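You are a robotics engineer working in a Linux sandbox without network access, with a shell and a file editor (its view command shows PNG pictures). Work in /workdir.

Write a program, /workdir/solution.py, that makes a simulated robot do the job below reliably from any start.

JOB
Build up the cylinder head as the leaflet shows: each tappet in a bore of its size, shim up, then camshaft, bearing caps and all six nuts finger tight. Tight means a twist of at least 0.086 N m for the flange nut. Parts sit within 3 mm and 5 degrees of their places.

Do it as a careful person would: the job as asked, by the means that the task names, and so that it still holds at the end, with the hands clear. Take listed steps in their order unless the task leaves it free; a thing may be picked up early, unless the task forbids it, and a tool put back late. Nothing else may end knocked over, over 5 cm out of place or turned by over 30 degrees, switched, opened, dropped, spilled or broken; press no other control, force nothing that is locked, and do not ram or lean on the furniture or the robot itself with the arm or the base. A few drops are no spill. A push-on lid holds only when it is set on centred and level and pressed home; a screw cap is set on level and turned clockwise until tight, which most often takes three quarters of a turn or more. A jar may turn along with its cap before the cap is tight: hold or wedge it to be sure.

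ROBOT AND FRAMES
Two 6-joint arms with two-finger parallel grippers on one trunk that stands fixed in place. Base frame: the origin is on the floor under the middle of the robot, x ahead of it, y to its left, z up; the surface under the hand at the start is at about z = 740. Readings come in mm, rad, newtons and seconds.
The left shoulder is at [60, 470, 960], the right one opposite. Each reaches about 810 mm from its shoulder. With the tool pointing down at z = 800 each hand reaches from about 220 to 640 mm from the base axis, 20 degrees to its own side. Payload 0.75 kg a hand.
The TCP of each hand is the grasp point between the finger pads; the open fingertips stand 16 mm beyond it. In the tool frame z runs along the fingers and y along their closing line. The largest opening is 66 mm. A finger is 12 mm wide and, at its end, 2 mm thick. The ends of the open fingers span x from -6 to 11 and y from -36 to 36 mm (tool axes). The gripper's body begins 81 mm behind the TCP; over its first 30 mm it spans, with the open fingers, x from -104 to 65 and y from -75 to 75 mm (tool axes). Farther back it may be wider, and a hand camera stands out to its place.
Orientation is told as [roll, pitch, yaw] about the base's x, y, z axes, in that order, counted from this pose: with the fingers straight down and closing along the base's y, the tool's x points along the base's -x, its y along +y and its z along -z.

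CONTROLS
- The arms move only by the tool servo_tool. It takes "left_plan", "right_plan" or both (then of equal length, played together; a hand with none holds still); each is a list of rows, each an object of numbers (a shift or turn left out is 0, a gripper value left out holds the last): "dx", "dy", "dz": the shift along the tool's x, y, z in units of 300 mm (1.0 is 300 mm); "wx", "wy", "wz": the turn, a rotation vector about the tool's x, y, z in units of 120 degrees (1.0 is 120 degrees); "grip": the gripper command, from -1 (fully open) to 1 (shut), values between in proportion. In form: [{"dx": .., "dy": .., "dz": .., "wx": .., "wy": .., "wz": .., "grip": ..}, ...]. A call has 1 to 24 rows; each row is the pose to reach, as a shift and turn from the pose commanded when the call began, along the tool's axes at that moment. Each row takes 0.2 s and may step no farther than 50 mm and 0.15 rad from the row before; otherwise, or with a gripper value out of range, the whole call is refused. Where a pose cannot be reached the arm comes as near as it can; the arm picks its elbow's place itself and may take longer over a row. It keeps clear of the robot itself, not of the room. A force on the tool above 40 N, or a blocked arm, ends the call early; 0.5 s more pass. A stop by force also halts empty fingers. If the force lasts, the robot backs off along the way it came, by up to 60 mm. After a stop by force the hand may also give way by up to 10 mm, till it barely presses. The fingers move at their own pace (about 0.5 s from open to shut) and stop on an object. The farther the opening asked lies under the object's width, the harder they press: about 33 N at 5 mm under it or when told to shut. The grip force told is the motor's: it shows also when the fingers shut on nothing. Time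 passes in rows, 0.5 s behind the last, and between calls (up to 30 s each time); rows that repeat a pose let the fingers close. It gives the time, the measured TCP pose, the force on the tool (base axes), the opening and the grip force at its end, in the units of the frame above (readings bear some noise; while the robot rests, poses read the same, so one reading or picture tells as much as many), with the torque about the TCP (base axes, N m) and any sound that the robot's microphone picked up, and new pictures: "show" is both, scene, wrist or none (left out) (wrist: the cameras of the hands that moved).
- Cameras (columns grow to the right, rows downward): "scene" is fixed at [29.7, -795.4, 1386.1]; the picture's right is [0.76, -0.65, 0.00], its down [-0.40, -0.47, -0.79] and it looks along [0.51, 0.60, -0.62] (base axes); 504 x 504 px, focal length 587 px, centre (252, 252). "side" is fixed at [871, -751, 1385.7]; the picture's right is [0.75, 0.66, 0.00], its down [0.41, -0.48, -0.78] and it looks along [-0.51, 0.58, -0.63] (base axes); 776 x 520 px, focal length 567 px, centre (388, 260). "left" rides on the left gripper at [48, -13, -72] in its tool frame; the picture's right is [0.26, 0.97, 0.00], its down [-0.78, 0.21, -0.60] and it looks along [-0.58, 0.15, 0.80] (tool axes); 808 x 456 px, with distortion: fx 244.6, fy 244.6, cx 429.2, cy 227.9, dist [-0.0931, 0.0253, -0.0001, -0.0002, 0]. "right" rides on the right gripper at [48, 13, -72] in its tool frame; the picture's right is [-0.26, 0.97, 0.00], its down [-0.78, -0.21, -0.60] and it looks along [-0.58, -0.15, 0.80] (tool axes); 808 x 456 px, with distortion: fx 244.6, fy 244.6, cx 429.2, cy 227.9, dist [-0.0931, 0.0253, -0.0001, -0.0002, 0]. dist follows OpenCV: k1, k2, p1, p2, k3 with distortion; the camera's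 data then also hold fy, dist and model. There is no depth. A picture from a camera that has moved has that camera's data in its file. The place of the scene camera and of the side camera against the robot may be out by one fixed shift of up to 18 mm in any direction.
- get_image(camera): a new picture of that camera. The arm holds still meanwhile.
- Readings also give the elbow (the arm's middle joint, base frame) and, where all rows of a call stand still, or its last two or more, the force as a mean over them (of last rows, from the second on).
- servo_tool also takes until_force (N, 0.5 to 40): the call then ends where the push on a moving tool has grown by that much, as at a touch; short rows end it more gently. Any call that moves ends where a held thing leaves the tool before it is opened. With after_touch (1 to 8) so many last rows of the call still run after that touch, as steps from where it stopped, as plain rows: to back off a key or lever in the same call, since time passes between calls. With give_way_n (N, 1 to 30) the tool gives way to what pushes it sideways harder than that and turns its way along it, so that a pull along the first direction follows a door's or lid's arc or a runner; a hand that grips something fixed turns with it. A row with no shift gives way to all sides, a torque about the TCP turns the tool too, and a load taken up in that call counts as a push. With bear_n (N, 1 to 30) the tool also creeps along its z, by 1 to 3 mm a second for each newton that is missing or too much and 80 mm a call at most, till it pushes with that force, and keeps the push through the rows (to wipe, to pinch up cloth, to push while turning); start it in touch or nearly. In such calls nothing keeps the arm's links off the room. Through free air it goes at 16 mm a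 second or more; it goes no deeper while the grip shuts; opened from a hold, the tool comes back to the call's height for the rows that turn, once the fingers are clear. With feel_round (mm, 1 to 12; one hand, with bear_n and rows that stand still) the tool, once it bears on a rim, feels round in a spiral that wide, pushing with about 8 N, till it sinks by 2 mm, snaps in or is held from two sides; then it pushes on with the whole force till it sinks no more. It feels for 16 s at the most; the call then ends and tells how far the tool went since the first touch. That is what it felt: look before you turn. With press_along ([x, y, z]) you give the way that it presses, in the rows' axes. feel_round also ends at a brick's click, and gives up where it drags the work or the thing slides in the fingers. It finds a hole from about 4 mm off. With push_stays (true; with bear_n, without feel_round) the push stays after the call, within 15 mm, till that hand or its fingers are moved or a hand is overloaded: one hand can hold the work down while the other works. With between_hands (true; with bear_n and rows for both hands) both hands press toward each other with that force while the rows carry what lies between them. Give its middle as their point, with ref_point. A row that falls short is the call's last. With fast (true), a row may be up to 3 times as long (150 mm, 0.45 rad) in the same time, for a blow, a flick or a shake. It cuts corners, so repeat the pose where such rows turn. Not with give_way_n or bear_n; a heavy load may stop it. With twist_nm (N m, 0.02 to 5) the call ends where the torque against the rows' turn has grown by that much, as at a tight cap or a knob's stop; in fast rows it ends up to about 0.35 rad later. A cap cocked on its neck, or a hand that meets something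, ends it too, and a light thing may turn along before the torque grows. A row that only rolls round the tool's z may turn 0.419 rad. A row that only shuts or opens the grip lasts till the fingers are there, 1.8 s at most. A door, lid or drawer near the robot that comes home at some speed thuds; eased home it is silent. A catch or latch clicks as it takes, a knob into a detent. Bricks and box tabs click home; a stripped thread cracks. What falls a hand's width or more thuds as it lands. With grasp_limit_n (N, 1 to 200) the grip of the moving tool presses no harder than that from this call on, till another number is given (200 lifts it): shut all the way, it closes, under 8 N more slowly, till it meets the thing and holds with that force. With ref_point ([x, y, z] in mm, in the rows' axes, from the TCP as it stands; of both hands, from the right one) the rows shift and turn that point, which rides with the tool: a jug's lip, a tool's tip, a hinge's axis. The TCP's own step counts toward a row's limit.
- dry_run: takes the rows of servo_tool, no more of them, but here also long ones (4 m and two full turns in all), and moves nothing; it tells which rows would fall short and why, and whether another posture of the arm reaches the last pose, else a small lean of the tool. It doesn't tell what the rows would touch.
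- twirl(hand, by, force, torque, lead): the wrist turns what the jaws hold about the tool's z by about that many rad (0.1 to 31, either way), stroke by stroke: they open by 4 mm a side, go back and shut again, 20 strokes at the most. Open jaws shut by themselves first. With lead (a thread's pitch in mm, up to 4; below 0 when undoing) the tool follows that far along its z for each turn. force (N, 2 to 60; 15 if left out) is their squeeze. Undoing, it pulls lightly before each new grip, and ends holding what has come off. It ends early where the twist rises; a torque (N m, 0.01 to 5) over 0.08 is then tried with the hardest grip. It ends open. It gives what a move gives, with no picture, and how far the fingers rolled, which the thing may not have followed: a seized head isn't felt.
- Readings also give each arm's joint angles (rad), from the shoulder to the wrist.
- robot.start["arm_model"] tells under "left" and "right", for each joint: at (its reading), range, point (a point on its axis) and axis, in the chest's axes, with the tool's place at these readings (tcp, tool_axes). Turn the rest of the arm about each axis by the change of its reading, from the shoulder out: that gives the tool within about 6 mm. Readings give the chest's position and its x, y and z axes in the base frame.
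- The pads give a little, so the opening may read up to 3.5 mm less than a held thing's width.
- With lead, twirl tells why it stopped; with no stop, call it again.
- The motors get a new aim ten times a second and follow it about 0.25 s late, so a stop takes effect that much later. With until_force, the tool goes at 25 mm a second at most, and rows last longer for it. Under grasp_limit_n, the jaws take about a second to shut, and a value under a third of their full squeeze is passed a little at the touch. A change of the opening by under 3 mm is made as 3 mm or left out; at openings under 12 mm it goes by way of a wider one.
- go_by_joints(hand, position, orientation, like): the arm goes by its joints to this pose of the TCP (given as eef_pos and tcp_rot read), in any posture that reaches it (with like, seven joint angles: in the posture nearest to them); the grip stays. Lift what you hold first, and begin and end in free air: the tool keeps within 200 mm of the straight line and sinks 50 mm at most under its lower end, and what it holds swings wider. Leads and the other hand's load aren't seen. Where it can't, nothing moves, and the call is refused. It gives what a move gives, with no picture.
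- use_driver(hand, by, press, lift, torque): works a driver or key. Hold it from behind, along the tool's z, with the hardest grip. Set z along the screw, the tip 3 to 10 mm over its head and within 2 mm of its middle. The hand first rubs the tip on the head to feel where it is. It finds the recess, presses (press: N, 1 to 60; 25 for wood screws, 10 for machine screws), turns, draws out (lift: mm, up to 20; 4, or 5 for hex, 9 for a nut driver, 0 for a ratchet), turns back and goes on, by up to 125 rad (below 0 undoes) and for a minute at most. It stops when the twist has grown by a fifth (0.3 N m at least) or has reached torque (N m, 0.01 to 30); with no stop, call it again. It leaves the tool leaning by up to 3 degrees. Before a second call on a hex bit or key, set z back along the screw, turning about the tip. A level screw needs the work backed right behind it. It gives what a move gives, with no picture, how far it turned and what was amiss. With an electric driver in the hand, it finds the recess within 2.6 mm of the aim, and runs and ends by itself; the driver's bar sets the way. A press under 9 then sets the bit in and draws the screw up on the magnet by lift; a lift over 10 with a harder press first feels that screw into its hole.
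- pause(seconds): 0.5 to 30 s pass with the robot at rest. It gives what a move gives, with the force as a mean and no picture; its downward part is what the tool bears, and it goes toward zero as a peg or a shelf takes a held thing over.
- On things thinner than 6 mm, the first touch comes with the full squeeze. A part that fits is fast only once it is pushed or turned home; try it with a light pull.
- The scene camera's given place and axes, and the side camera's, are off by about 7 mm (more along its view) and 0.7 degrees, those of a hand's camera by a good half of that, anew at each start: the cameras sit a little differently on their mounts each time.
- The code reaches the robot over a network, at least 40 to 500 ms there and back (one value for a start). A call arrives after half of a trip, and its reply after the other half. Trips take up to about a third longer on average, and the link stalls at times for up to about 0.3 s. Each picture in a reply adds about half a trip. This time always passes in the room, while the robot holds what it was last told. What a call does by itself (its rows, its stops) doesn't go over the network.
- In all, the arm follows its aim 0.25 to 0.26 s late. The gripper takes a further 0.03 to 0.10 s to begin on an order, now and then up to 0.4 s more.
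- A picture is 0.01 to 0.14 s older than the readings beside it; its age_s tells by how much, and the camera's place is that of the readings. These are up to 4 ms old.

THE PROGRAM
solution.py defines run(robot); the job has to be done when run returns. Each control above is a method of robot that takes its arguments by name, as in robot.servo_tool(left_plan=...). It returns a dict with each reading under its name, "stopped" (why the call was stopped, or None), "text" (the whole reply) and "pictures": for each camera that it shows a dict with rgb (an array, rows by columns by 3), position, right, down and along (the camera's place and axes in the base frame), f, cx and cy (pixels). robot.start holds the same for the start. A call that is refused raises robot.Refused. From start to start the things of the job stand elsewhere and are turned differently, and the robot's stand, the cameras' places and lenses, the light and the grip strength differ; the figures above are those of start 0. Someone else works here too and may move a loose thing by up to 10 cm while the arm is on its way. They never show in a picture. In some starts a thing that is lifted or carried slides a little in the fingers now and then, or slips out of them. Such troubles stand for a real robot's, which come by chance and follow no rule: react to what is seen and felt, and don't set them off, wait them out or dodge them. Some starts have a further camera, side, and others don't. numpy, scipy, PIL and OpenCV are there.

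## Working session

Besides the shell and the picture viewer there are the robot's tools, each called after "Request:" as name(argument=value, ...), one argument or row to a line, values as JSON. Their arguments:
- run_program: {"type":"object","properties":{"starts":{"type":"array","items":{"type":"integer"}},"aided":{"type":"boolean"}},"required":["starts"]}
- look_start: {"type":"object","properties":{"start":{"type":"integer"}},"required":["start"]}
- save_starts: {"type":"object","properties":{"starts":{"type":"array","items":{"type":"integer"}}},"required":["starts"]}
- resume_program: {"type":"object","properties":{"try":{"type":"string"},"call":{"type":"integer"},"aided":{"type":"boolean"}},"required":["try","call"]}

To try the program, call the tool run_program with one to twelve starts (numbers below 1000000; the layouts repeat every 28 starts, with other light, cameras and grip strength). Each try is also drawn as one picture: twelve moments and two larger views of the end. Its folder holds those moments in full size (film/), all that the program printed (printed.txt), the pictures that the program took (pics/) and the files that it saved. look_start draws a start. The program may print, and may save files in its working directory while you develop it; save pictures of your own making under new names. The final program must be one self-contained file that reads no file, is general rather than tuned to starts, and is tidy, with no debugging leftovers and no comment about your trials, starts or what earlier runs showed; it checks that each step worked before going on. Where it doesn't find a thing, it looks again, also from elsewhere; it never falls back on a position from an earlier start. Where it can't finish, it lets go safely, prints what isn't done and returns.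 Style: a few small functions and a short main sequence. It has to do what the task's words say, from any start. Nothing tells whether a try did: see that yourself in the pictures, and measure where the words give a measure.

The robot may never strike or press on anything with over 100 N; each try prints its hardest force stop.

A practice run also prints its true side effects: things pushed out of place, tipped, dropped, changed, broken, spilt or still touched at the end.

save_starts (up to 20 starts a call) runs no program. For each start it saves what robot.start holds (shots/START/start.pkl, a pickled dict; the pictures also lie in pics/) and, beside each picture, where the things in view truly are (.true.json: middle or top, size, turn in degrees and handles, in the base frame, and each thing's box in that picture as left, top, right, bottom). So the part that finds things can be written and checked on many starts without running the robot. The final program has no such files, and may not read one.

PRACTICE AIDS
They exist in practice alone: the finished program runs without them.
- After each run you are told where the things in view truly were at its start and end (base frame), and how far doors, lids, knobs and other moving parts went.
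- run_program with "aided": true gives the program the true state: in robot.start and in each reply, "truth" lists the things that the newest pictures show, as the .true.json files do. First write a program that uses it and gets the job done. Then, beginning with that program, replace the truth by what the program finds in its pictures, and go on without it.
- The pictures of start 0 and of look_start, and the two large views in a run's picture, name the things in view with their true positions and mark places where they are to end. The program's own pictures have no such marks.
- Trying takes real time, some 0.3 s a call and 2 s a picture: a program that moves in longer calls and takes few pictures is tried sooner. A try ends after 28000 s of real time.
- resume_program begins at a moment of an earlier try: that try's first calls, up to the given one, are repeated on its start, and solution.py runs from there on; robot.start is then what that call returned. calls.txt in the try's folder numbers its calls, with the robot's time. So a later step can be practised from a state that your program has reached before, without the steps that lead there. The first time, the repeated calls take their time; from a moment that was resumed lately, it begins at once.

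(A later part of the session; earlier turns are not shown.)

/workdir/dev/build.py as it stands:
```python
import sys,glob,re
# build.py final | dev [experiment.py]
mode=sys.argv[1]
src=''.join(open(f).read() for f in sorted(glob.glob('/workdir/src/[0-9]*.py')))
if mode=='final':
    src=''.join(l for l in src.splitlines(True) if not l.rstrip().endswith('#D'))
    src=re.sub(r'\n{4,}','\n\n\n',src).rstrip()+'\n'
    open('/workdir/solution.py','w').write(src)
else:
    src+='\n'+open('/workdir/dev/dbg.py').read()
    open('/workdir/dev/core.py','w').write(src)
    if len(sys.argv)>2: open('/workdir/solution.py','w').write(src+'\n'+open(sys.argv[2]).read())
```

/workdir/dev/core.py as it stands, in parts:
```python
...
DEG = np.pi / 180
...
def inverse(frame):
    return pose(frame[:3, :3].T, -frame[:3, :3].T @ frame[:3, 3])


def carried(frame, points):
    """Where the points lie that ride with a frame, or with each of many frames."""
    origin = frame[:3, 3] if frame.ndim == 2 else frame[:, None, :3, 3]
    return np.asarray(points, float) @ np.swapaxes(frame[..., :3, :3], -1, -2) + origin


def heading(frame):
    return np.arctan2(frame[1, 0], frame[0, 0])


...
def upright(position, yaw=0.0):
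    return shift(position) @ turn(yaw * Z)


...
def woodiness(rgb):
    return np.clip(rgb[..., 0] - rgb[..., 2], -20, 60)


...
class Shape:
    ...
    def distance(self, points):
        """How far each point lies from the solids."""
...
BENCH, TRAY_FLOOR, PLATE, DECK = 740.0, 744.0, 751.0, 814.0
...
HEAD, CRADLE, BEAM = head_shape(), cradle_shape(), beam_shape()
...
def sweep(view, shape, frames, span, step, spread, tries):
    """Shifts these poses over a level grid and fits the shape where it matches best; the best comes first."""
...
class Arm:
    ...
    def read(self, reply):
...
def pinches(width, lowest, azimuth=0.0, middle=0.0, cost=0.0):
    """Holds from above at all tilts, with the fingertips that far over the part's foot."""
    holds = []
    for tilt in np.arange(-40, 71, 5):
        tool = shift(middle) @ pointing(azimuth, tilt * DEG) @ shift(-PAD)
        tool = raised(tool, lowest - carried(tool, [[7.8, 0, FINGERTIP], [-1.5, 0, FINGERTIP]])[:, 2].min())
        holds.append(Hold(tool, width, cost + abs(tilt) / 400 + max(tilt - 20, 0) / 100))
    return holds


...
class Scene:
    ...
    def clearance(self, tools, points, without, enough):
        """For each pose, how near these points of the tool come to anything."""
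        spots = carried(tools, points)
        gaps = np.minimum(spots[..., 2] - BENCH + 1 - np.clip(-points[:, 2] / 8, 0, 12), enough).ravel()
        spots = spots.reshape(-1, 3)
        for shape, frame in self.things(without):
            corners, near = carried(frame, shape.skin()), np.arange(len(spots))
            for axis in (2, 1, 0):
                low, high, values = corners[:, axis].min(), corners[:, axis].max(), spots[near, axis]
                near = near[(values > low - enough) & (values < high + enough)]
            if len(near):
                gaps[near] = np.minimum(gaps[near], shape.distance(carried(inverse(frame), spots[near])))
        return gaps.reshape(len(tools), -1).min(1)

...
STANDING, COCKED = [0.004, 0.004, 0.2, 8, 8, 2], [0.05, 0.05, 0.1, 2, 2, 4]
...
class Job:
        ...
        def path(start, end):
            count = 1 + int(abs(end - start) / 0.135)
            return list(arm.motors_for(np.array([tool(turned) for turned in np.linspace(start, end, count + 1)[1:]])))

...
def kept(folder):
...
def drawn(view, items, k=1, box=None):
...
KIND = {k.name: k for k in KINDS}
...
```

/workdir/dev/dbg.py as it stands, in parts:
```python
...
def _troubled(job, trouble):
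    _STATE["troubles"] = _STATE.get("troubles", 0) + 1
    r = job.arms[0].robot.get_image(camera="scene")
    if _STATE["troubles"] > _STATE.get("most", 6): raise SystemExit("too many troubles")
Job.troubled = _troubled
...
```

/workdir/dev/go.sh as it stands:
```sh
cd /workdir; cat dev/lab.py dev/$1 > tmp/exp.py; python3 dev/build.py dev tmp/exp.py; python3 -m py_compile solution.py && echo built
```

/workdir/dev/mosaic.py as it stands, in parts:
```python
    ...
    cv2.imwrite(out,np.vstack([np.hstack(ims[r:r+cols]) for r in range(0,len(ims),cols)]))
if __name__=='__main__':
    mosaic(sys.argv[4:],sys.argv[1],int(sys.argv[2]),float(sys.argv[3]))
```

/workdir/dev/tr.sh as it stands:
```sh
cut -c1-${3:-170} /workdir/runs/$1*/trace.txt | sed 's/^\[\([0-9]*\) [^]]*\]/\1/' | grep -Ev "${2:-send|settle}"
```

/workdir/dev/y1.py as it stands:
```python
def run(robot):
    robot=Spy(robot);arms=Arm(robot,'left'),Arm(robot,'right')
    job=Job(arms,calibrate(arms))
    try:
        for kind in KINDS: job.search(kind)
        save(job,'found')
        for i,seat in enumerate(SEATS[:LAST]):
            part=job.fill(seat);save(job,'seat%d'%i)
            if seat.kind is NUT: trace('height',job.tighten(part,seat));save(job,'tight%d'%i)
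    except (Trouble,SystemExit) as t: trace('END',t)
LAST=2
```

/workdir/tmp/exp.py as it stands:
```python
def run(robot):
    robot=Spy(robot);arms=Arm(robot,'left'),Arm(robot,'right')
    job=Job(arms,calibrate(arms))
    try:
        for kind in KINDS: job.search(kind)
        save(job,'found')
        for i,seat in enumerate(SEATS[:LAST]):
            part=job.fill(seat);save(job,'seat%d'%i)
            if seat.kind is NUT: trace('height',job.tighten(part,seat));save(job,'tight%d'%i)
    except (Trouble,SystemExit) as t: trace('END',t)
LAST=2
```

View /workdir/tmp/z.png

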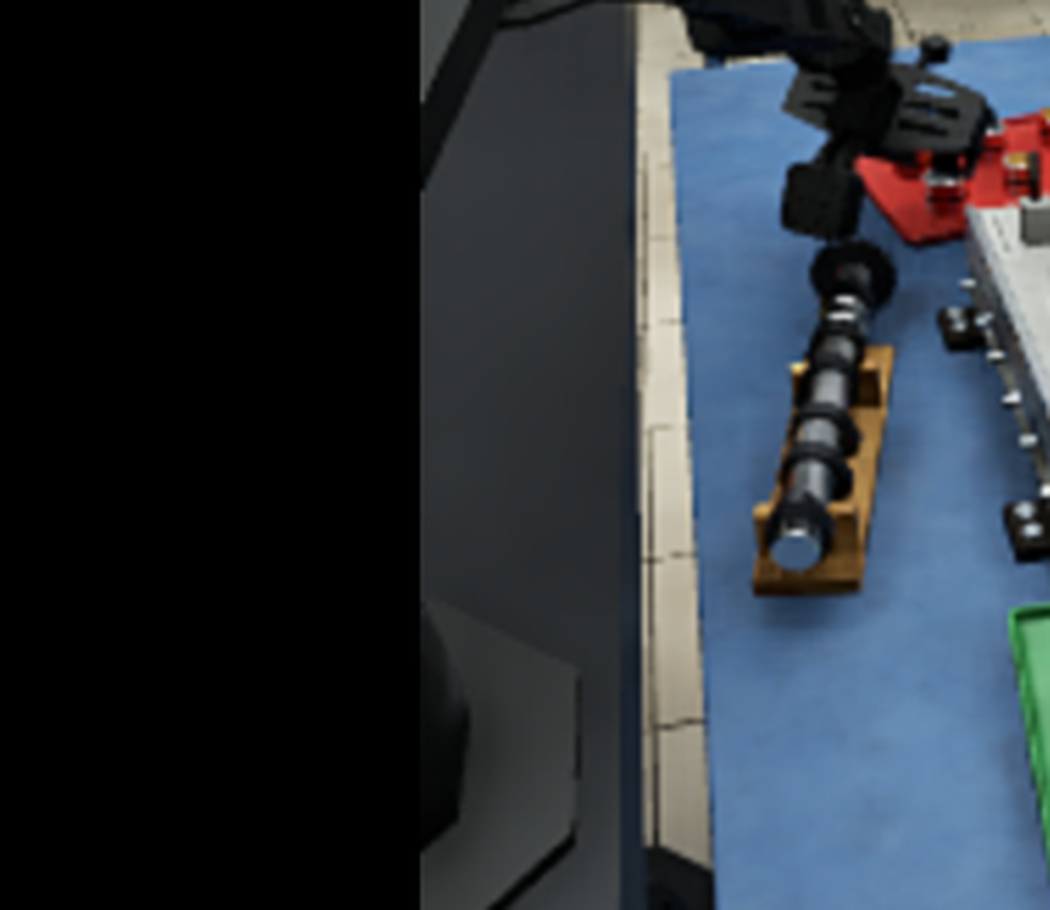

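```bash
cd /workdir; python3 - <<'E'
import re
def sub(f,a,b,n=1):
    s=open(f).read(); assert s.count(a)>=1,(f,a); open(f,'w').write(s.replace(a,b) if n==0 else s.replace(a,b,n))
sub('src/2_shapes.py','return np.clip(rgb[..., 0] - rgb[..., 2], -20, 60)','return 2 * np.clip(rgb[..., :2].min(2) - rgb[..., 2], 2, 35)')
sub('src/6_plan.py','''        """For each pose, how near these points of the tool come to anything."""
        spots = carried(tools, points)
        gaps = np.minimum(spots[..., 2] - BENCH + 1 - np.clip(-points[:, 2] / 8, 0, 12), enough).ravel()
        spots = spots.reshape(-1, 3)
''','''        """For each pose, how near these points of the tool come to anything; the hand's body gets a margin."""
        spots = carried(tools, points).reshape(-1, 3)
        margins = np.tile(np.clip(-points[:, 2] / 8 - 4, 0, 12), len(tools))
        gaps = np.minimum(spots[:, 2] - BENCH + 1 - margins, enough)
''')
sub('src/6_plan.py','near = near[(values > low - enough) & (values < high + enough)]','near = near[(values > low - enough - 12) & (values < high + enough + 12)]')
sub('src/6_plan.py','''                gaps[near] = np.minimum(gaps[near], shape.distance(carried(inverse(frame), spots[near])))''',
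'''                distances = shape.distance(carried(inverse(frame), spots[near]))
                gaps[near] = np.minimum(gaps[near], distances - margins[near])''')
sub('src/5_parts.py','cost + abs(tilt) / 400 + max(tilt - 20, 0) / 100','cost + abs(tilt) / 400 + max(tilt - 20, -tilt - 20, 0) / 100')
E
cd dev; python3 build.py dev; cat > /workdir/tmp/a.py <<'E'
import sys,glob; sys.path.insert(0,'/workdir/dev')
from core import *
for f in sorted(glob.glob('/workdir/runs/*/views.pkl')):
  for v in kept(f[:-10]):
    d=v.info
    if d['tag']=='survey' and 'head' in d:
        c=d['more']['centre']
        frames = [upright([*c[:2], PLATE], heading(d['head']) + yaw * DEG) for yaw in range(-24, 25, 4)]
        m=sweep(v, CRADLE, frames, 150, 4, STANDING, 3)[0]
        print(f[14:26],c,m[:2],m.frame[:3,3])
E
python3 /workdir/tmp/a.py; (N=16 python3 p1.py 24 0 7 1 > /workdir/tmp/p1a.txt &  N=16 python3 p1.py 16 21 23 4 >/workdir/tmp/p1b.txt; wait); cat /workdir/tmp/p1?.txt
```

```text
021_start24/ [453.5  170.58 755.  ] (np.int64(8), np.float64(0.1095890410958904)) [555.59 132.67 751.  ]
021_start24/ [343.5  170.58 755.  ] (np.int64(3), np.float64(0.06976744186046512)) [422.39  51.67 750.85]
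021_start24/ [ 287.99 -159.16  755.  ] (np.int64(49), np.float64(0.8596491228070176)) [ 282.87 -173.72  750.28]
021_start24/ [ 452.47 -489.42  755.  ] (np.int64(7), np.float64(0.12727272727272726)) [ 456.13 -391.14  751.01]
021_start24/ [ 452.47 -489.42  755.  ] (np.int64(6), np.float64(0.11538461538461539)) [ 457.44 -392.44  751.03]
021_start24/ [ 342.47 -489.42  755.  ] (np.int64(12), np.float64(0.20689655172413793)) [ 409.93 -387.85  751.23]
24 [ 450. -160.] l15dr-5 r35 l-20 l15dr-5 l15dr-5 l15dr-5 r0s-10 r5 r-15 r0 r-10R0 r-10R0 r10R10 r-10R0 r-5R0 r-5R0 109s
0 [ 500. -160.] l20dr10 r35 l-30 l20dr10 l20dr10 l20dr10 r0s20 r10 r10 r10 r-5R0 r-5R5 r20R20 r0R0 r0R0 r10R10 79s
7 [500.  41.] l25 l-10 l-5 l15dr15 l15dr-20 l5 l0s20 r15 r0cl20 r-5cl0 r20R20 r35L20 r0cl-5L10 r15R15 r25L15 r50L0 55s
1 [ 400. -110.] l45(0.8) l-20 l-5 l0dr-5 l0dr-5 l0dr-5 r-175s120(0.2) r5 r-15 r0 r-20R0 r-15R0 r-10R10 r-15R0 r-15R0 r-10R0 74s
16 [ 550. -110.] l-35dr-10 l50^(0.4) l-30 l20dr-30 l20dr-30 l20dr-30 r0s20 r10 r10 r0cr30 r-10R10 r20R20 r35R40 r0R0 r15R15 r25R30 97s
21 [600.  40.] l50^(0.4) l-30 l-20 l-35dr-30 l-35dr50^(0.5) l20/14(0.4) l15s20 r50(0.8) r-5cl40 r-15cl15 r40R45 r55(0.8)L50 r-10cl25L30 r30R35 r45L35 r10cl-15L20 65s
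23 [600. -61.] l-35dr30/14(0.0) l50^(0.2) l-30 l-35dr30 l-35dr30 l35dr45(0.7) r10s30(0.2) r20 r30(0.7) r-5cl40 r25R25 r35R45 r55(0.8)L50 r20R20 r25R30 r45L35 62s
4 [451. -10.] l25 l-10 l-5 l0dr-15 l0dr-15 l5 r0s20 r10 r10 r0cl0 r-10R5 r20R20 r35L10 r-5R0 r15R15 r30L0 68s
```

```bash
cd /workdir; sed -i 's/^LAST=2/LAST=16/' dev/y1.py; sed -i 's/_STATE.get("most", 6)/_STATE.get("most", 8)/' dev/dbg.py; sh dev/go.sh y1.py
```

```text
built
```

Request:
run_program(
  starts=[24,0,7,16],
  aided=true,
)

```text
start 24: the program ran to its end; ended at 3464 s after 2160 calls; force stops 0; side effects: ch exhaust1 is still touched; picture: runs/022_start24/film.png
truly, at the start (base frame, mm): large tappet middle [446.0, 215.0, 757.0], turned -78.0 degrees; small tappet middle [461.0, 146.0, 757.0], turned -78.0 degrees; large tappet middle [400.0, 133.0, 757.0], turned -78.0 degrees; small tappet middle [507.0, 227.0, 757.0], turned -78.0 degrees; large tappet middle [386.0, 202.0, 757.0], turned -78.0 degrees; small tappet middle [521.0, 159.0, 757.0], turned -78.0 degrees; camshaft middle [284.0, -154.0, 780.0], turned -103.0 degrees; bearing cap middle [513.0, -390.0, 754.0], turned -95.0 degrees; bearing cap middle [508.0, -447.0, 754.0], turned -95.0 degrees; bearing cap middle [503.0, -505.0, 754.0], turned -95.0 degrees; flange nut middle [434.0, -383.0, 750.0], turned -95.0 degrees; flange nut middle [388.0, -379.0, 750.0], turned -95.0 degrees; flange nut middle [429.0, -440.0, 750.0], turned -95.0 degrees; flange nut middle [383.0, -436.0, 750.0], turned -95.0 degrees; flange nut middle [424.0, -498.0, 750.0], turned -95.0 degrees; flange nut middle [378.0, -494.0, 750.0], turned -95.0 degrees
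truly, at the end (base frame, mm): large tappet middle [450.0, -42.0, 811.0], turned -39.0 degrees; small tappet middle [449.0, -281.0, 822.0], turned -64.0 degrees; large tappet middle [450.0, -226.0, 811.0], turned 167.0 degrees; small tappet middle [419.0, -38.0, 854.0], turned -87.0 degrees; large tappet middle [450.0, -134.0, 811.0], turned -32.0 degrees; small tappet middle [419.0, -41.0, 827.0], turned -95.0 degrees; camshaft middle [284.0, -154.0, 780.0], turned -103.0 degrees; bearing cap middle [513.0, -390.0, 754.0], turned -95.0 degrees; bearing cap middle [508.0, -447.0, 754.0], turned -95.0 degrees; bearing cap middle [503.0, -505.0, 754.0], turned -95.0 degrees; flange nut middle [434.0, -383.0, 750.0], turned -95.0 degrees; flange nut middle [388.0, -379.0, 750.0], turned -95.0 degrees; flange nut middle [429.0, -440.0, 750.0], turned -95.0 degrees; flange nut middle [383.0, -436.0, 750.0], turned -95.0 degrees; flange nut middle [424.0, -498.0, 750.0], turned -95.0 degrees; flange nut middle [378.0, -494.0, 750.0], turned -95.0 degrees

start 0: the program ran to its end; ended at 2092 s after 1249 calls; force stops 0; side effects: none; picture: runs/022_start0/film.png
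truly, at the start (base frame, mm): large tappet middle [434.0, 218.0, 757.0], turned -73.0 degrees; small tappet middle [455.0, 152.0, 757.0], turned -73.0 degrees; large tappet middle [396.0, 133.0, 757.0], turned -73.0 degrees; small tappet middle [493.0, 237.0, 757.0], turned -73.0 degrees; large tappet middle [375.0, 200.0, 757.0], turned -73.0 degrees; small tappet middle [514.0, 170.0, 757.0], turned -73.0 degrees; camshaft middle [334.0, -122.0, 780.0], turned -93.0 degrees; bearing cap middle [611.0, -399.0, 754.0], turned -104.0 degrees; bearing cap middle [597.0, -455.0, 754.0], turned -104.0 degrees; bearing cap middle [583.0, -511.0, 754.0], turned -104.0 degrees; flange nut middle [534.0, -379.0, 750.0], turned -104.0 degrees; flange nut middle [490.0, -368.0, 750.0], turned -104.0 degrees; flange nut middle [520.0, -436.0, 750.0], turned -104.0 degrees; flange nut middle [475.0, -424.0, 750.0], turned -104.0 degrees; flange nut middle [506.0, -492.0, 750.0], turned -104.0 degrees; flange nut middle [461.0, -481.0, 750.0], turned -104.0 degrees
truly, at the end (base frame, mm): large tappet middle [500.0, -42.0, 811.0], turned 170.0 degrees; small tappet middle [500.0, -278.0, 811.0], turned 1.0 degrees; large tappet middle [500.0, -226.0, 811.0], turned 142.0 degrees; small tappet middle [549.0, 131.0, 766.0], turned -13.0 degrees; large tappet middle [500.0, -134.0, 811.0], turned 29.0 degrees; small tappet middle [471.0, -38.0, 827.0], turned -38.0 degrees; camshaft middle [334.0, -122.0, 780.0], turned -93.0 degrees; bearing cap middle [611.0, -399.0, 754.0], turned -104.0 degrees; bearing cap middle [597.0, -455.0, 754.0], turned -104.0 degrees; bearing cap middle [583.0, -511.0, 754.0], turned -104.0 degrees; flange nut middle [534.0, -379.0, 750.0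], turned -104.0 degrees; flange nut middle [490.0, -368.0, 750.0], turned -104.0 degrees; flange nut middle [520.0, -436.0, 750.0], turned -104.0 degrees; flange nut middle [475.0, -424.0, 750.0], turned -104.0 degrees; flange nut middle [506.0, -492.0, 750.0], turned -104.0 degrees; flange nut middle [461.0, -481.0, 750.0], turned -104.0 degrees

start 7: the program ran to its end; ended at 4592 s after 2383 calls; force stops 0; side effects: ch exhaust1 is still touched; picture: runs/022_start7/film.png
truly, at the start (base frame, mm): large tappet middle [388.0, 378.0, 757.0], turned -80.0 degrees; small tappet middle [401.0, 309.0, 757.0], turned -80.0 degrees; large tappet middle [340.0, 298.0, 757.0], turned -80.0 degrees; small tappet middle [449.0, 389.0, 757.0], turned -80.0 degrees; large tappet middle [327.0, 367.0, 757.0], turned -80.0 degrees; small tappet middle [462.0, 320.0, 757.0], turned -80.0 degrees; camshaft middle [365.0, 62.0, 780.0], turned -89.0 degrees; bearing cap middle [527.0, -175.0, 754.0], turned -72.0 degrees; bearing cap middle [546.0, -230.0, 754.0], turned -72.0 degrees; bearing cap middle [564.0, -285.0, 754.0], turned -72.0 degrees; flange nut middle [452.0, -200.0, 750.0], turned -72.0 degrees; flange nut middle [409.0, -215.0, 750.0], turned -72.0 degrees; flange nut middle [471.0, -255.0, 750.0], turned -72.0 degrees; flange nut middle [427.0, -270.0, 750.0], turned -72.0 degrees; flange nut middle [489.0, -310.0, 750.0], turned -72.0 degrees; flange nut middle [445.0, -325.0, 750.0], turned -72.0 degrees
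truly, at the end (base frame, mm): large tappet middle [500.0, 66.0, 811.0], turned 34.0 degrees; small tappet middle [500.0, -78.0, 811.0], turned 173.0 degrees; large tappet middle [500.0, -26.0, 811.0], turned 153.0 degrees; small tappet middle [471.0, -10.0, 855.0], turned -114.0 degrees; large tappet middle [500.0, 158.0, 811.0], turned 45.0 degrees; small tappet middle [474.0, -6.0, 827.0], turned 175.0 degrees; camshaft middle [365.0, 62.0, 780.0], turned -89.0 degrees; bearing cap middle [527.0, -175.0, 754.0], turned -72.0 degrees; bearing cap middle [546.0, -230.0, 754.0], turned -72.0 degrees; bearing cap middle [564.0, -285.0, 754.0], turned -72.0 degrees; flange nut middle [452.0, -200.0, 750.0], turned -72.0 degrees; flange nut middle [409.0, -215.0, 750.0], turned -72.0 degrees; flange nut middle [471.0, -255.0, 750.0], turned -72.0 degrees; flange nut middle [427.0, -270.0, 750.0], turned -72.0 degrees; flange nut middle [489.0, -310.0, 750.0], turned -72.0 degrees; flange nut middle [445.0, -325.0, 750.0], turned -72.0 degrees

start 16: the program ran to its end; ended at 4593 s after 2339 calls; force stops 0; side effects: ch exhaust2 is still touched; picture: runs/022_start16/film.png
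truly, at the start (base frame, mm): large tappet middle [451.0, 213.0, 757.0], turned -72.0 degrees; small tappet middle [473.0, 147.0, 757.0], turned -72.0 degrees; large tappet middle [415.0, 127.0, 757.0], turned -72.0 degrees; small tappet middle [510.0, 233.0, 757.0], turned -72.0 degrees; large tappet middle [393.0, 194.0, 757.0], turned -72.0 degrees; small tappet middle [532.0, 166.0, 757.0], turned -72.0 degrees; camshaft middle [392.0, -115.0, 780.0], turned -86.0 degrees; bearing cap middle [533.0, -384.0, 754.0], turned -78.0 degrees; bearing cap middle [545.0, -441.0, 754.0], turned -78.0 degrees; bearing cap middle [557.0, -498.0, 754.0], turned -78.0 degrees; flange nut middle [456.0, -400.0, 750.0], turned -78.0 degrees; flange nut middle [411.0, -410.0, 750.0], turned -78.0 degrees; flange nut middle [468.0, -457.0, 750.0], turned -78.0 degrees; flange nut middle [423.0, -466.0, 750.0], turned -78.0 degrees; flange nut middle [479.0, -514.0, 750.0], turned -78.0 degrees; flange nut middle [434.0, -523.0, 750.0], turned -78.0 degrees
truly, at the end (base frame, mm): large tappet middle [550.0, -84.0, 811.0], turned -47.0 degrees; small tappet middle [521.0, 13.0, 828.0], turned -19.0 degrees; large tappet middle [550.0, -176.0, 811.0], turned -172.0 degrees; small tappet middle [510.0, 233.0, 757.0], turned -72.0 degrees; large tappet middle [550.0, 8.0, 812.0], turned -21.0 degrees; small tappet middle [517.0, 11.0, 854.0], turned -122.0 degrees; camshaft middle [392.0, -115.0, 780.0], turned -86.0 degrees; bearing cap middle [533.0, -384.0, 754.0], turned -78.0 degrees; bearing cap middle [545.0, -441.0, 754.0], turned -78.0 degrees; bearing cap middle [557.0, -498.0, 754.0], turned -78.0 degrees; flange nut middle [456.0, -400.0, 750.0], turned -78.0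 degrees; flange nut middle [411.0, -410.0, 750.0], turned -78.0 degrees; flange nut middle [468.0, -457.0, 750.0], turned -78.0 degrees; flange nut middle [423.0, -466.0, 750.0], turned -78.0 degrees; flange nut middle [479.0, -514.0, 750.0], turned -78.0 degrees; flange nut middle [434.0, -523.0, 750.0], turned -78.0 degrees
```

```bash
cd /workdir; ls runs | tail -5; sh dev/tr.sh 022_start7 "send|before|find_head|cross|centre|lower |found|camshaft\?|cradle|locate|in hand|^[0-9]* head" 170 | head -70
```

```text
021_start24
022_start0
022_start16
022_start24
022_start7
5 mount left [-0 -0 0 0.2 3.5 0.1] (214, 0.96)
10 mount right [0 -0 -0 3 -3.6 -8.7] (211, 0.94)
22 offsets [0 0 -0.1 -3.1 -0.3 -3.5] [493.7 30.1 811.5] 88.92
35 offsets [-0.2 0.2 -0.2 -0.2 0.5 -0.7] [501.6 38 811.3] 89.95
75 PLAN large tappet [342.5 296.5 743] left 1.17 tilt 25 seat
88 grasp error [-0.2 -0.2 0.1 0.5 0.1 1.3] TRUE [340.0, 298.0, 757.0] yaw -80.0 tilt 0 off [ 1.3 -2.5 -0.3]
89 shut 31.3 32.5
101 lowered -0.88 [-0.3 1.4 0.1 -0.6 -0.2 -0.9]
104 inspect (72, 1.0) [-0.4 0.3 -0 -0.5 -0.9 -1] TRUE [500.0, -26.0, 811.0] yaw 153.0 tilt 0 off [ 2.4 -2.3 -2.5]
104 SAVED seat0 104
104 PLAN large tappet [391 376.7 742.7] left 1.28 tilt -10 seat
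117 grasp error [0 0.2 -0 -0.6 -1 -0.2] TRUE [388.0, 378.0, 757.0] yaw -80.0 tilt 0 off [ 1.4 -2.2  0.7]
118 shut 31.3 32.5
136 lowered 0.41 [-0.2 -0.3 0.1 -0.7 0.3 0.4]
139 inspect (48, 0.67) [1.1 0.3 20.1 -0.2 0.3 1] TRUE [500.0, 66.0, 811.0] yaw 34.0 tilt 0 off [ 1.6 -1.9 -0.6]
139 SAVED seat1 139
139 PLAN large tappet [330 365.6 742.5] left 1.31 tilt -10 seat
153 grasp error [0.1 0.5 -0 -0.5 -0.4 -0.1] TRUE [327.0, 367.0, 757.0] yaw -80.0 tilt 0 off [ 1.4 -2.3  0.7]
154 shut 31.5 32.5
172 lowered -0.41 [-0.6 0.1 -0.3 -1.2 -0 -0.4]
175 inspect (69, 0.96) [0.2 0.2 0 0 -0 -0.5] TRUE [500.0, 158.0, 811.0] yaw 45.0 tilt 0 off [ 1.8 -1.8 -2.1]
175 SAVED seat2 175
175 PLAN small tappet [404.5 306.9 740.5] left 0.88 tilt 15 [468.6 -7.9 811.3]
188 grasp error [-0.4 0.2 -0 1.5 0 -1.1] TRUE [401.0, 309.0, 757.0] yaw -80.0 tilt 0 off [ 1.8 -3.4  0.9]
189 shut 26.6 28
203 lowered 2.36 [0 -0.1 -0.5 0.9 -0.2 2.4]
205 PLAN small tappet [468.6 -7.9 811.3] right 1.26 tilt 15 seat
218 grasp error [-0.2 -0.5 0 -0.8 -0.4 -1.1] TRUE [469.0, -8.0, 827.0] yaw 165.0 tilt 0 off [ 0.6 -1.5 -0.1]
219 shut 26.6 28
240 lowered 6.36 [0.4 0.8 0.3 -0.3 -0.3 6.4]
257 lowered 6.2 [-0.9 -1.9 -0.3 0.4 -0.7 6.2]
268 lowered 6.8 [0.5 -0.4 0.2 0.8 -0.7 6.8]
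285 lowered 6.9 [-1.1 -1.1 -0.6 -0 0.4 6.9]
297 lowered 7.74 [-0.3 -1.2 -0.4 1.9 -0.2 7.7]
309 lowered 6.45 [-0.7 -0.4 -0.5 -1.4 -0.8 6.5]
310 TROUBLE the small tappet would not go in
319 lowered 0.47 [0.3 -0.4 -0.3 1 -0.2 0.5]
321 PLAN small tappet [469.2 -7.4 812.5] right 1.26 tilt 15 seat
332 grasp error [0.2 -0.5 -0.2 -0.6 1.3 -0.4] TRUE [467.0, -7.0, 827.0] yaw 158.0 tilt 0 off [ 1.4 -1.1 -1.1]
333 shut 26.4 28
354 lowered 7.61 [-0.5 1 -0.2 -0.3 -0.8 7.6]
367 lowered 5.85 [-0.5 -1.5 -0.3 -0.1 -0.2 5.8]
377 lowered 8.5 [-0.3 -0.8 -0 1.5 -2 8.5]
388 lowered 0.44 [-0.6 -0.9 -0.2 -1.2 1 0.4]
391 inspect (68, 0.94) [-0 0.4 0 -0.2 -0.2 -0.2] TRUE [500.0, -78.0, 811.0] yaw 173.0 tilt 0 off [ 1.7 -2.2 -1.8]
391 SAVED seat3 391
391 PLAN small tappet [463.6 318.2 740.3] left 0.86 tilt 15 [468.6 -7.9 811.3]
403 grasp error [0.1 0 0.1 0.5 -0.7 -0.8] TRUE [462.0, 320.0, 757.0] yaw -80.0 tilt 0 off [ 1.7 -2.3 -0.4]
404 shut 26.4 28
418 lowered 2.3 [-0.3 -0.5 -0.1 0.8 -0 2.3]
420 PLAN small tappet [468.6 -7.9 811.3] right 1.23 tilt -20 seat
430 LOST small tappet [469.8 -8.2 807.6]
430 TROUBLE the small tappet is not where it was
596 PLAN small tappet [450.6 388 741.6] left 0.86 tilt 15 [468.6 -7.9 811.3]
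608 grasp error [-0.3 0.1 0.1 1.4 -0.1 -1.5] TRUE [449.0, 389.0, 757.0] yaw -80.0 tilt 0 off [ 2.3 -3.2  1. ]
609 shut 26.4 28
625 lowered 29.22 [-0.1 0.3 0.1 1.1 0 29.2]
637 lowered 29.06 [-0.4 -2.8 -0 0.7 -0.6 29.1]
650 lowered 27.07 [0.7 -1.9 -0.2 2.1 0.7 27.1]
661 lowered 27.66 [-0.5 0 -0.7 0.1 -1.8 27.7]
675 lowered 28.52 [-0.6 0.1 -0.1 -0 0.8 28.5]
687 lowered 28.2 [-0.1 -0.9 -0 1.4 -1.7 28.2]
688 TROUBLE the small tappet would not go in
707 lowered 1.67 [-2.7 -0.4 -0.6 0.6 -0.9 1.7]
876 PLAN small tappet [451.6 388.4 743.3] left 0.86 tilt 15 [468.6 -7.9 811.3]
888 grasp error [-0.3 0 0.1 -1 -0.8 0.3] TRUE [449.0, 389.0, 757.0] yaw -95.0 tilt 0 off [ 2.9 -3.   0.8]
889 shut 26.6 28
906 lowered 29.16 [-0.2 -0.4 -0.3 0.3 -0.2 29.2]
917 lowered 28.82 [-0.1 -1.8 -0.1 1 0 28.8]
927 lowered 27.34 [-0.2 -1.5 -0.4 1.7 -0.1 27.3]
```

```bash
cd /workdir; sh dev/tr.sh 022_start7 "send" 150 | awk '$1>=205 && $1<=270'; sh dev/tr.sh 022_start7 "send" 150 | awk '$1>=420 && $1<=432'
```

```text
205 PLAN small tappet [468.6 -7.9 811.3] right 1.26 tilt 15 seat
206   cross left 900 [330 430 1030]
208   cross right 920 [468.2 -8.2 890.5]
211 locate (54, 0.75) [-0 -0 0 1.7 -2.7 0.5]
214 locate (46, 0.64) [-0 0 -0 -1.9 0.8 1.6]
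214   centre [-1.6 0.4 -4.5]
215   centre [0.1 -0.8 -2.1]
216   lower [-0.2 0.4 1.3] push 1.2
217   lower [-0.4 0.1 -1.3] push 0.6
218 locate (46, 0.64) [-0 -0 -0 0.2 -0.1 -0]
218 grasp error [-0.2 -0.5 0 -0.8 -0.4 -1.1] TRUE [469.0, -8.0, 827.0] yaw 165.0 tilt 0 off [ 0.6 -1.5 -0.1]
219 shut 26.6 28
221 in hand (50, 0.7) [-0.5 -0.1 0.1 -0.2 0.2 0.2] w 26.6
221   cross right 940 [501.2 -81.1 869.4]
225 in hand (42, 0.59) [-0.2 0.3 0.1 0.3 0.1 -0.5] w 26.6
225 head (122, 0.86) [-0 -0.1 0 0.8 0.5 0.6]
226   centre [0.1 0.1 -1.9]
227 in hand (49, 0.7) [-0.5 0.5 0.1 0.1 0.1 -0] w 26.6
227 head (124, 0.85) [0.1 -0.2 -0 1 0.5 0.6]
227   centre [0.3 0.5 -2.1]
228   centre [1.2 0.7 2.5]
229   centre [0.8 0.4 2.6]
230   centre [0.6 0.4 2.6]
231   centre [0.6 0.4 2.5]
232   centre [0.5 0.3 2.5]
233   centre [0.3 0.4 2.6]
234   centre [0.2 0.5 2.5]
236   lower [0.2 -0.2 7] push 1.99
237   lower [0.2 -0.4 6.8] push 3.79
238   lower [0.2 -0.4 6.7] push 5.69
239   lower [0.3 -0.4 6.5] push 7.48
240   lower [0.2 -0.4 6.4] push 9.38
240 lowered 6.36 [0.4 0.8 0.3 -0.3 -0.3 6.4]
242 in hand (49, 0.7) [-0 0.5 -0 0.1 0 -0.1] w 26.6
242 head (127, 0.88) [0.1 -0.1 -0 1.1 0.6 0.3]
243   centre [0.7 0.1 0.4]
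244 in hand (50, 0.71) [-0.2 0.3 0.1 0.1 0 -0.1] w 26.6
244 head (112, 0.84) [0.1 -0 -0.1 1.1 0.2 0.3]
244   centre [1.2 0.3 0.6]
245   centre [1.1 0.5 0.6]
246   centre [-3.5 -2.1 -2.5]
247   centre [-0.8 0.2 1.8]
248   centre [-0.8 0.2 1.8]
249   centre [0.4 0.8 3.4]
250   centre [0.5 0.9 3.4]
251   centre [0.4 0.8 3.4]
253   lower [0.4 0.5 6.7] push 2.7
254   lower [0.5 0.5 6.7] push 4.7
255   lower [0.7 0.4 6.6] push 6.6
256   lower [0.7 0.3 6.5] push 8.5
257   lower [0.8 0.2 6.2] push 10.2
257 lowered 6.2 [-0.9 -1.9 -0.3 0.4 -0.7 6.2]
259 in hand (51, 0.74) [0.3 2.2 -0.1 0.1 -0.1 -0.1] w 26.2
259 head (117, 0.84) [0.1 -0.2 -0.1 1.2 0.3 0.3]
260   centre [0.2 -0.4 -3.2]
261 in hand (50, 0.72) [-0.1 0.2 0 -0 0 0.1] w 26.2
261 head (113, 0.82) [0.1 -0.2 -0 1 0.4 0.5]
261   centre [0.4 -0.6 -2.8]
262   centre [0.2 0.3 -0.2]
263   lower [-0.8 -0.2 6.9] push 0.0
264   lower [-0.8 -0.2 7] push 2.1
265   lower [-0.7 -0.1 7] push 4.1
266   lower [-0.3 0.5 7] push 6.1
267   lower [-0.3 0.4 7] push 8.1
268   lower [-0.3 0.5 6.8] push 9.9
268 lowered 6.8 [0.5 -0.4 0.2 0.8 -0.7 6.8]
270 in hand (49, 0.7) [0.2 1.8 -0.1 0.3 -0.1 -0.4] w 26.4
270 head (115, 0.83) [0.2 -0.1 -0 0.9 0.6 0.4]
420 PLAN small tappet [468.6 -7.9 811.3] right 1.23 tilt -20 seat
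421   cross left 900 [330 430 1030]
423   cross right 920 [461.8 -10.4 888.6]
427 locate (53, 0.74) [0 0 0 -1.1 0.7 -3.6]
430 locate (34, 0.47) [-0 -0 -0 0.6 0.2 3.2]
430 LOST small tappet [469.8 -8.2 807.6]
430 TROUBLE the small tappet is not where it was
431   cross right 900 [468.3 -33.8 923]
```

```bash
cd /workdir; for s in 24 0 16; do echo == $s; sh dev/tr.sh 022_start$s "send|before|find_head|cross|centre|lower |found|camshaft\?|cradle|locate|in hand|^[0-9]* head|grasp|shut|mount|offsets|SAVED" 120 | head -42 | cut -c1-110; done
```

```text
== 24
49 PLAN large tappet [402.6 134.6 741.3] right 0.88 tilt 40 seat
79 lowered 4.3 [-0.3 -0.6 -0.3 1.6 0.3 4.3]
94 lowered 1.58 [2.1 1.3 0.4 3.5 0 1.5]
97 inspect (55, 0.77) [12.7 4.5 -148.5 0.9 1 12.7] TRUE [450.0, -226.0, 824.0] yaw 162.0 tilt 11 off [ 3.1 -0
97 PLAN large tappet [451.7 -224.7 808.6] right 1.32 tilt -10 seat
132 lowered 0.09 [0.2 0 0.1 -0.9 -0.1 0.1]
135 inspect (70, 0.97) [-0.1 -0 -0 -0.2 -0.1 -1.2] TRUE [450.0, -226.0, 811.0] yaw 167.0 tilt 0 off [ 2.8  0.
135 PLAN large tappet [389.8 202.5 741.5] left 0.83 tilt 40 seat
162 lowered -0.02 [0 1.7 0.2 -0.4 -0.6 -0]
165 inspect (57, 0.79) [-0.1 0.1 0 0.2 0.1 0.1] TRUE [450.0, -134.0, 811.0] yaw -32.0 tilt 0 off [ 2.8  0.7 -
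165 PLAN large tappet [449.4 215.7 741.1] left 1.24 tilt 20 seat
196 lowered -0.32 [0.3 -0.1 0.4 -0.2 0.2 -0.3]
199 inspect (72, 1.0) [-0.4 0.6 -0 -0.3 -0.2 -0.3] TRUE [450.0, -42.0, 811.0] yaw -43.0 tilt 0 off [ 3.3  0.4
199 PLAN small tappet [463.9 146.6 739.6] left 0.89 tilt 15 [420.2 -33.6 811.2]
227 lowered 2.82 [0 -0.8 0.2 2.1 -0.1 2.8]
229 PLAN small tappet [420.2 -33.6 811.2] right 1.3 tilt -5 seat
266 lowered 3.73 [1 1.4 0.9 1.7 1.2 3.7]
280 lowered 4.96 [0.5 -0.7 -0.4 0.3 0.8 5]
294 lowered 3.9 [0.3 0.2 0.1 -1.3 1.2 3.9]
314 lowered 5.15 [1.6 -0.8 -1.1 1.3 0.4 5.2]
340 lowered 5.39 [3.2 0.6 -1.7 -2.3 1.3 5.4]
356 lowered 2.27 [0.8 1.5 0.3 1 0.9 2.3]
359 inspect (31, 0.43) [-1.2 -0.2 164.6 -1.7 0.2 18.3] TRUE [449.0, -281.0, 822.0] yaw -64.0 tilt 25 off [3.5
359 PLAN small tappet [452.5 -279.4 814.2] right 1.33 tilt -5 seat
364 LOST small tappet [452.5 -279.4 814.2]
364 TROUBLE the small tappet is not where it was
505 PLAN small tappet [525 159.2 739.8] left 0.89 tilt 15 [420.2 -33.6 811.2]
530 lowered 2.11 [-0 -0.5 -0 0.9 -0.2 2.1]
671 PLAN small tappet [420.2 -33.6 811.2] right 1.3 tilt -5 seat
683 LOST small tappet [420.9 -36 812.2]
683 TROUBLE the small tappet is not where it was
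812 PLAN small tappet [510.6 228.3 740.4] left 0.89 tilt 15 [420.2 -33.6 811.2]
815 LOST small tappet [510.6 228.3 740.4]
815 TROUBLE the small tappet is not where it was
937 PLAN small tappet [535 175.9 739.2] left 0.89 tilt 15 [420.2 -33.6 811.2]
964 lowered 29.36 [0.1 -1.1 -0.2 0.8 -0.1 29.4]
974 lowered 28.69 [0 -2 -0.2 0.8 -0.3 28.7]
989 lowered 26.85 [1.1 -3.5 0.1 2.2 1 26.9]
1002 lowered 26.57 [0.7 -1.9 -0.1 0.6 -1.2 26.6]
1014 lowered 27.24 [-0.2 -0.3 0.5 -0.3 0.7 27.2]
1027 lowered 26.03 [-0 -1 -0.4 1.6 -1.3 26]
1028 TROUBLE the small tappet would not go in
== 0
51 PLAN large tappet [390.2 135.2 741.8] right 1.0 tilt 35 seat
80 lowered -5.22 [0.3 -0.6 -0.2 1 -0.1 -5.2]
83 inspect (68, 0.94) [-0.8 -0.5 -174.2 -1 -0 -0.8] TRUE [500.0, -226.0, 811.0] yaw 142.0 tilt 0 off [-5.2  1
83 PLAN large tappet [369.3 201.8 741] left 0.87 tilt 20 [461.7 -32 810.8]
116 lowered 0.99 [0.1 0.4 0.1 -0.2 0.2 1]
118 PLAN large tappet [461.7 -32 810.8] right 1.28 tilt -5 seat
147 lowered 0.38 [-0.6 0 -0.1 -0.4 -0.3 0.4]
150 inspect (65, 0.9) [0.2 0.8 14.9 -0.4 -0.1 -0.3] TRUE [500.0, -134.0, 811.0] yaw 29.0 tilt 0 off [-5.1  1.
150 PLAN large tappet [428.2 220.5 741.8] left 1.17 tilt -25 seat
183 lowered -2.3 [0.2 0.4 -0.1 0.4 0.4 -2.3]
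186 inspect (72, 1.0) [-0 0.3 19.8 -0.6 0.1 -0.9] TRUE [500.0, -42.0, 811.0] yaw 170.0 tilt 0 off [-5.4  1.7 
186 PLAN small tappet [449.2 154.1 739.3] left 0.87 tilt 20 [461.7 -32 810.8]
211 lowered -0.03 [0.2 0.2 -0.2 0.5 -0.1 -0]
213 PLAN small tappet [461.7 -32 810.8] right 1.28 tilt 10 seat
249 lowered 5.24 [0.6 1 -0.2 -1.7 0.1 5.2]
267 lowered 5.4 [0.1 0.4 -0 -1.3 -0.3 5.4]
285 lowered 7.11 [-1.1 -0.6 -0.4 0.2 -2.3 7.1]
307 lowered 0.28 [-2.4 -0.9 -0.3 -3.1 0.6 0.3]
310 inspect (57, 0.79) [-0.1 1.2 0 -0.3 -0.4 -1] TRUE [500.0, -278.0, 811.0] yaw 1.0 tilt 0 off [-4.7  1.9 -3
310 PLAN small tappet [508.6 173 739.9] left 0.87 tilt 20 [461.7 -32 810.8]
342 lowered 1.5 [0.5 -0.8 -0 0.7 0 1.5]
344 PLAN small tappet [461.7 -32 810.8] right 1.28 tilt 10 seat
357 !! stopped stopped in row 5 (right hand): the held thing left the tool; the commanded pose is now the mea
357 TROUBLE stopped in row 5 (right hand): the held thing left the tool; the commanded pose is now the measur
358 LOST small tappet [462.4 -34.6 840.2]
533 PLAN small tappet [487.6 240 739.7] left 0.87 tilt 20 [461.7 -32 810.8]
561 lowered 26.44 [-0.5 -3.1 -0.2 0.7 0.1 26.4]
575 lowered 26.41 [-0.5 -3.4 -0.3 0 0.1 26.4]
589 lowered 26.59 [-0.3 -1.6 -0.2 1 0.5 26.6]
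604 lowered 27.22 [-0.2 -2.2 -0.1 0.2 -1.2 27.2]
616 lowered 26.72 [-0.7 -2.1 0.2 0.1 1.2 26.7]
630 lowered 26.92 [-0.4 -4.3 -0.3 2.5 -1.2 26.9]
631 TROUBLE the small tappet would not go in
646 lowered 0.49 [0.8 1 -0.3 1.2 -0.4 0.5]
822 PLAN small tappet [488.8 240.3 740.2] left 0.87 tilt 20 [461.7 -32 810.8]
856 lowered 27.51 [-0.2 -1.8 -0 0.1 0.2 27.5]
870 lowered 27.36 [-0.5 -2.7 -0.3 0.3 -0.1 27.4]
884 lowered 26.37 [-0.7 -3.2 -0.2 2.1 0.8 26.4]
898 lowered 26.63 [-0.4 -2.5 -0.5 0.1 -1.4 26.6]
912 lowered 26.49 [0 -1.6 0.1 -0.4 0.8 26.5]
927 lowered 26.57 [-0 -1.8 -0.3 1.7 -1.3 26.6]
928 TROUBLE the small tappet would not go in
== 16
49 PLAN large tappet [418.6 123 743.4] right 0.8 tilt 40 seat
78 lowered -1.32 [-0.5 -0.1 0.3 0.8 -0.5 -1.3]
81 inspect (53, 0.95) [0 -0.1 -0 -0.1 -0.1 -0.4] TRUE [550.0, -176.0, 811.0] yaw -172.0 tilt 0 off [ 1.4 -2.2
81 PLAN large tappet [455 210 744] left 0.35 tilt 50 seat
109 lowered 0.1 [-0.5 0.1 0.2 0.6 -1.1 0.1]
112 inspect (58, 0.81) [-0.8 -0.2 -0 0.9 0 0.5] TRUE [550.0, -84.0, 811.0] yaw -47.0 tilt 0 off [ 0.6 -1.2 -0
112 PLAN large tappet [395.9 189.9 743.8] left 1.12 tilt -30 seat
141 lowered 0.14 [0.4 -1 0.2 0.4 0.1 0.1]
144 inspect (72, 1.0) [0.1 -1.3 25.2 0.8 0.4 -0.3] TRUE [550.0, 8.0, 811.0] yaw -21.0 tilt 0 off [-0.  -1.6 -
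144 PLAN small tappet [476.1 142.9 742.1] left 0.73 tilt 20 [517.2 13.6 812.3]
168 lowered 11.05 [-0.1 0.6 0.1 1.2 0.1 11.1]
178 lowered 2.31 [0.2 -1.4 -0.3 0.4 -0 2.3]
180 PLAN small tappet [517.2 13.6 812.3] right 1.11 tilt -30 seat
193 LOST small tappet [520.3 12.5 811.5]
193 TROUBLE the small tappet is not where it was
357 PLAN small tappet [535.4 163 741.9] left 0.73 tilt 20 [517.2 13.6 812.3]
386 lowered 29.17 [0.1 -2 -0.1 0.5 -0 29.2]
397 lowered 27.47 [0.8 -1.4 0 0.6 0.1 27.5]
411 lowered 27.39 [0.6 -0.9 -0.1 1.5 0.4 27.4]
424 lowered 27.25 [0 -2 -0.4 0.8 -0.9 27.3]
442 lowered 27.37 [0 -2.7 -0.1 0.1 1 27.4]
458 lowered 26.6 [0.1 -1.8 -0.5 1.7 -1.2 26.6]
459 TROUBLE the small tappet would not go in
473 lowered 1.48 [0.6 -0.6 0.7 0.3 0.4 1.5]
635 PLAN small tappet [535.9 162.7 743.4] left 0.73 tilt 20 [517.2 13.6 812.3]
661 lowered 28.73 [0.1 -1.8 0.1 1.3 0.3 28.7]
671 lowered 27.71 [-0.2 -1.3 -0 1.7 -0.2 27.7]
688 lowered 27.36 [-0.9 -2.8 -0.1 1.3 1.3 27.4]
705 lowered 27.01 [-0.4 -2.6 0.2 0.4 -0.5 27]
721 lowered 27.8 [-0.2 -0.6 0.3 0.8 1.1 27.8]
734 lowered 27.15 [0.4 -2.3 -0.3 1.7 -1.1 27.1]
735 TROUBLE the small tappet would not go in
753 lowered 0.47 [-0.4 0.1 0.5 -0.3 -0.1 0.5]
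915 PLAN small tappet [535.7 163 743.9] left 0.73 tilt 20 [517.2 13.6 812.3]
944 lowered 29.0 [-0.3 -2.8 -0.4 0.6 -0.3 29]
954 lowered 27.01 [-0.5 -2.6 0.4 0.8 0.1 27]
966 lowered 27.11 [-0.3 -1.8 -0.4 1.7 0.6 27.1]
979 lowered 27.26 [-0.1 -2.5 -0.2 -0.2 -1.3 27.3]
996 lowered 27.16 [0.2 -4.5 0.2 -0.1 1.1 27.2]
1009 lowered 27.2 [-0.2 -0.3 -0.6 0.9 -0.8 27.2]
1010 TROUBLE the small tappet would not go in
1027 lowered 0.97 [1.3 -0.2 -0.5 0.2 -0.3 1]
```

```bash
cd /workdir/dev; cat mosaic.py; cat > /workdir/tmp/a.py <<'E'
import sys,glob; sys.path.insert(0,'/workdir/dev')
from core import *
def sheet(run,calls,out,k=3,half=70,draw=True):
    ims=[]
    for v in kept('/workdir/runs/'+run):
        d=v.info
        if d['call'] in calls and d['kind']:
            K=KIND[d['kind']];F=d['frame']
            im=drawn(v,[(K.shape,F)] if draw else [],k,(carried(F,(K.shape.low+K.shape.high)/2),half));cv2.putText(im,'%s %d'%(d['tag'],d['call']),(5,15),0,.5,(0,255,255));ims.append(im)
    while len(ims)%3: ims.append(ims[0]*0)
    cv2.imwrite(out,np.vstack([np.hstack(ims[i:i+3]) for i in range(0,len(ims),3)]))
if __name__=='__main__': sheet(sys.argv[1],eval(sys.argv[2]),'/workdir/tmp/z.png',*map(eval,sys.argv[3:]))
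E
cp /workdir/tmp/a.py sheet.py; python3 sheet.py 022_start7 "(211,214,218,227,244,261,427,430,391)"
```

```text
import cv2, numpy as np, sys
def mosaic(fs,out,cols=2,scale=1.0):
    ims=[]
    for f in fs:
        i=cv2.imread(f) if isinstance(f,str) else f
        if scale!=1: i=cv2.resize(i,None,fx=scale,fy=scale,interpolation=cv2.INTER_AREA if scale<1 else cv2.INTER_CUBIC)
        if isinstance(f,str): cv2.putText(i,f.split('/')[-1][:-4],(4,14),0,0.5,(0,255,255),1)
        ims.append(i)
    h=max(i.shape[0] for i in ims);w=max(i.shape[1] for i in ims)
    ims=[cv2.copyMakeBorder(i,0,h-i.shape[0],0,w-i.shape[1],0) for i in ims]
    while len(ims)%cols: ims.append(ims[0]*0)
    cv2.imwrite(out,np.vstack([np.hstack(ims[r:r+cols]) for r in range(0,len(ims),cols)]))
if __name__=='__main__':
    mosaic(sys.argv[4:],sys.argv[1],int(sys.argv[2]),float(sys.argv[3]))
```

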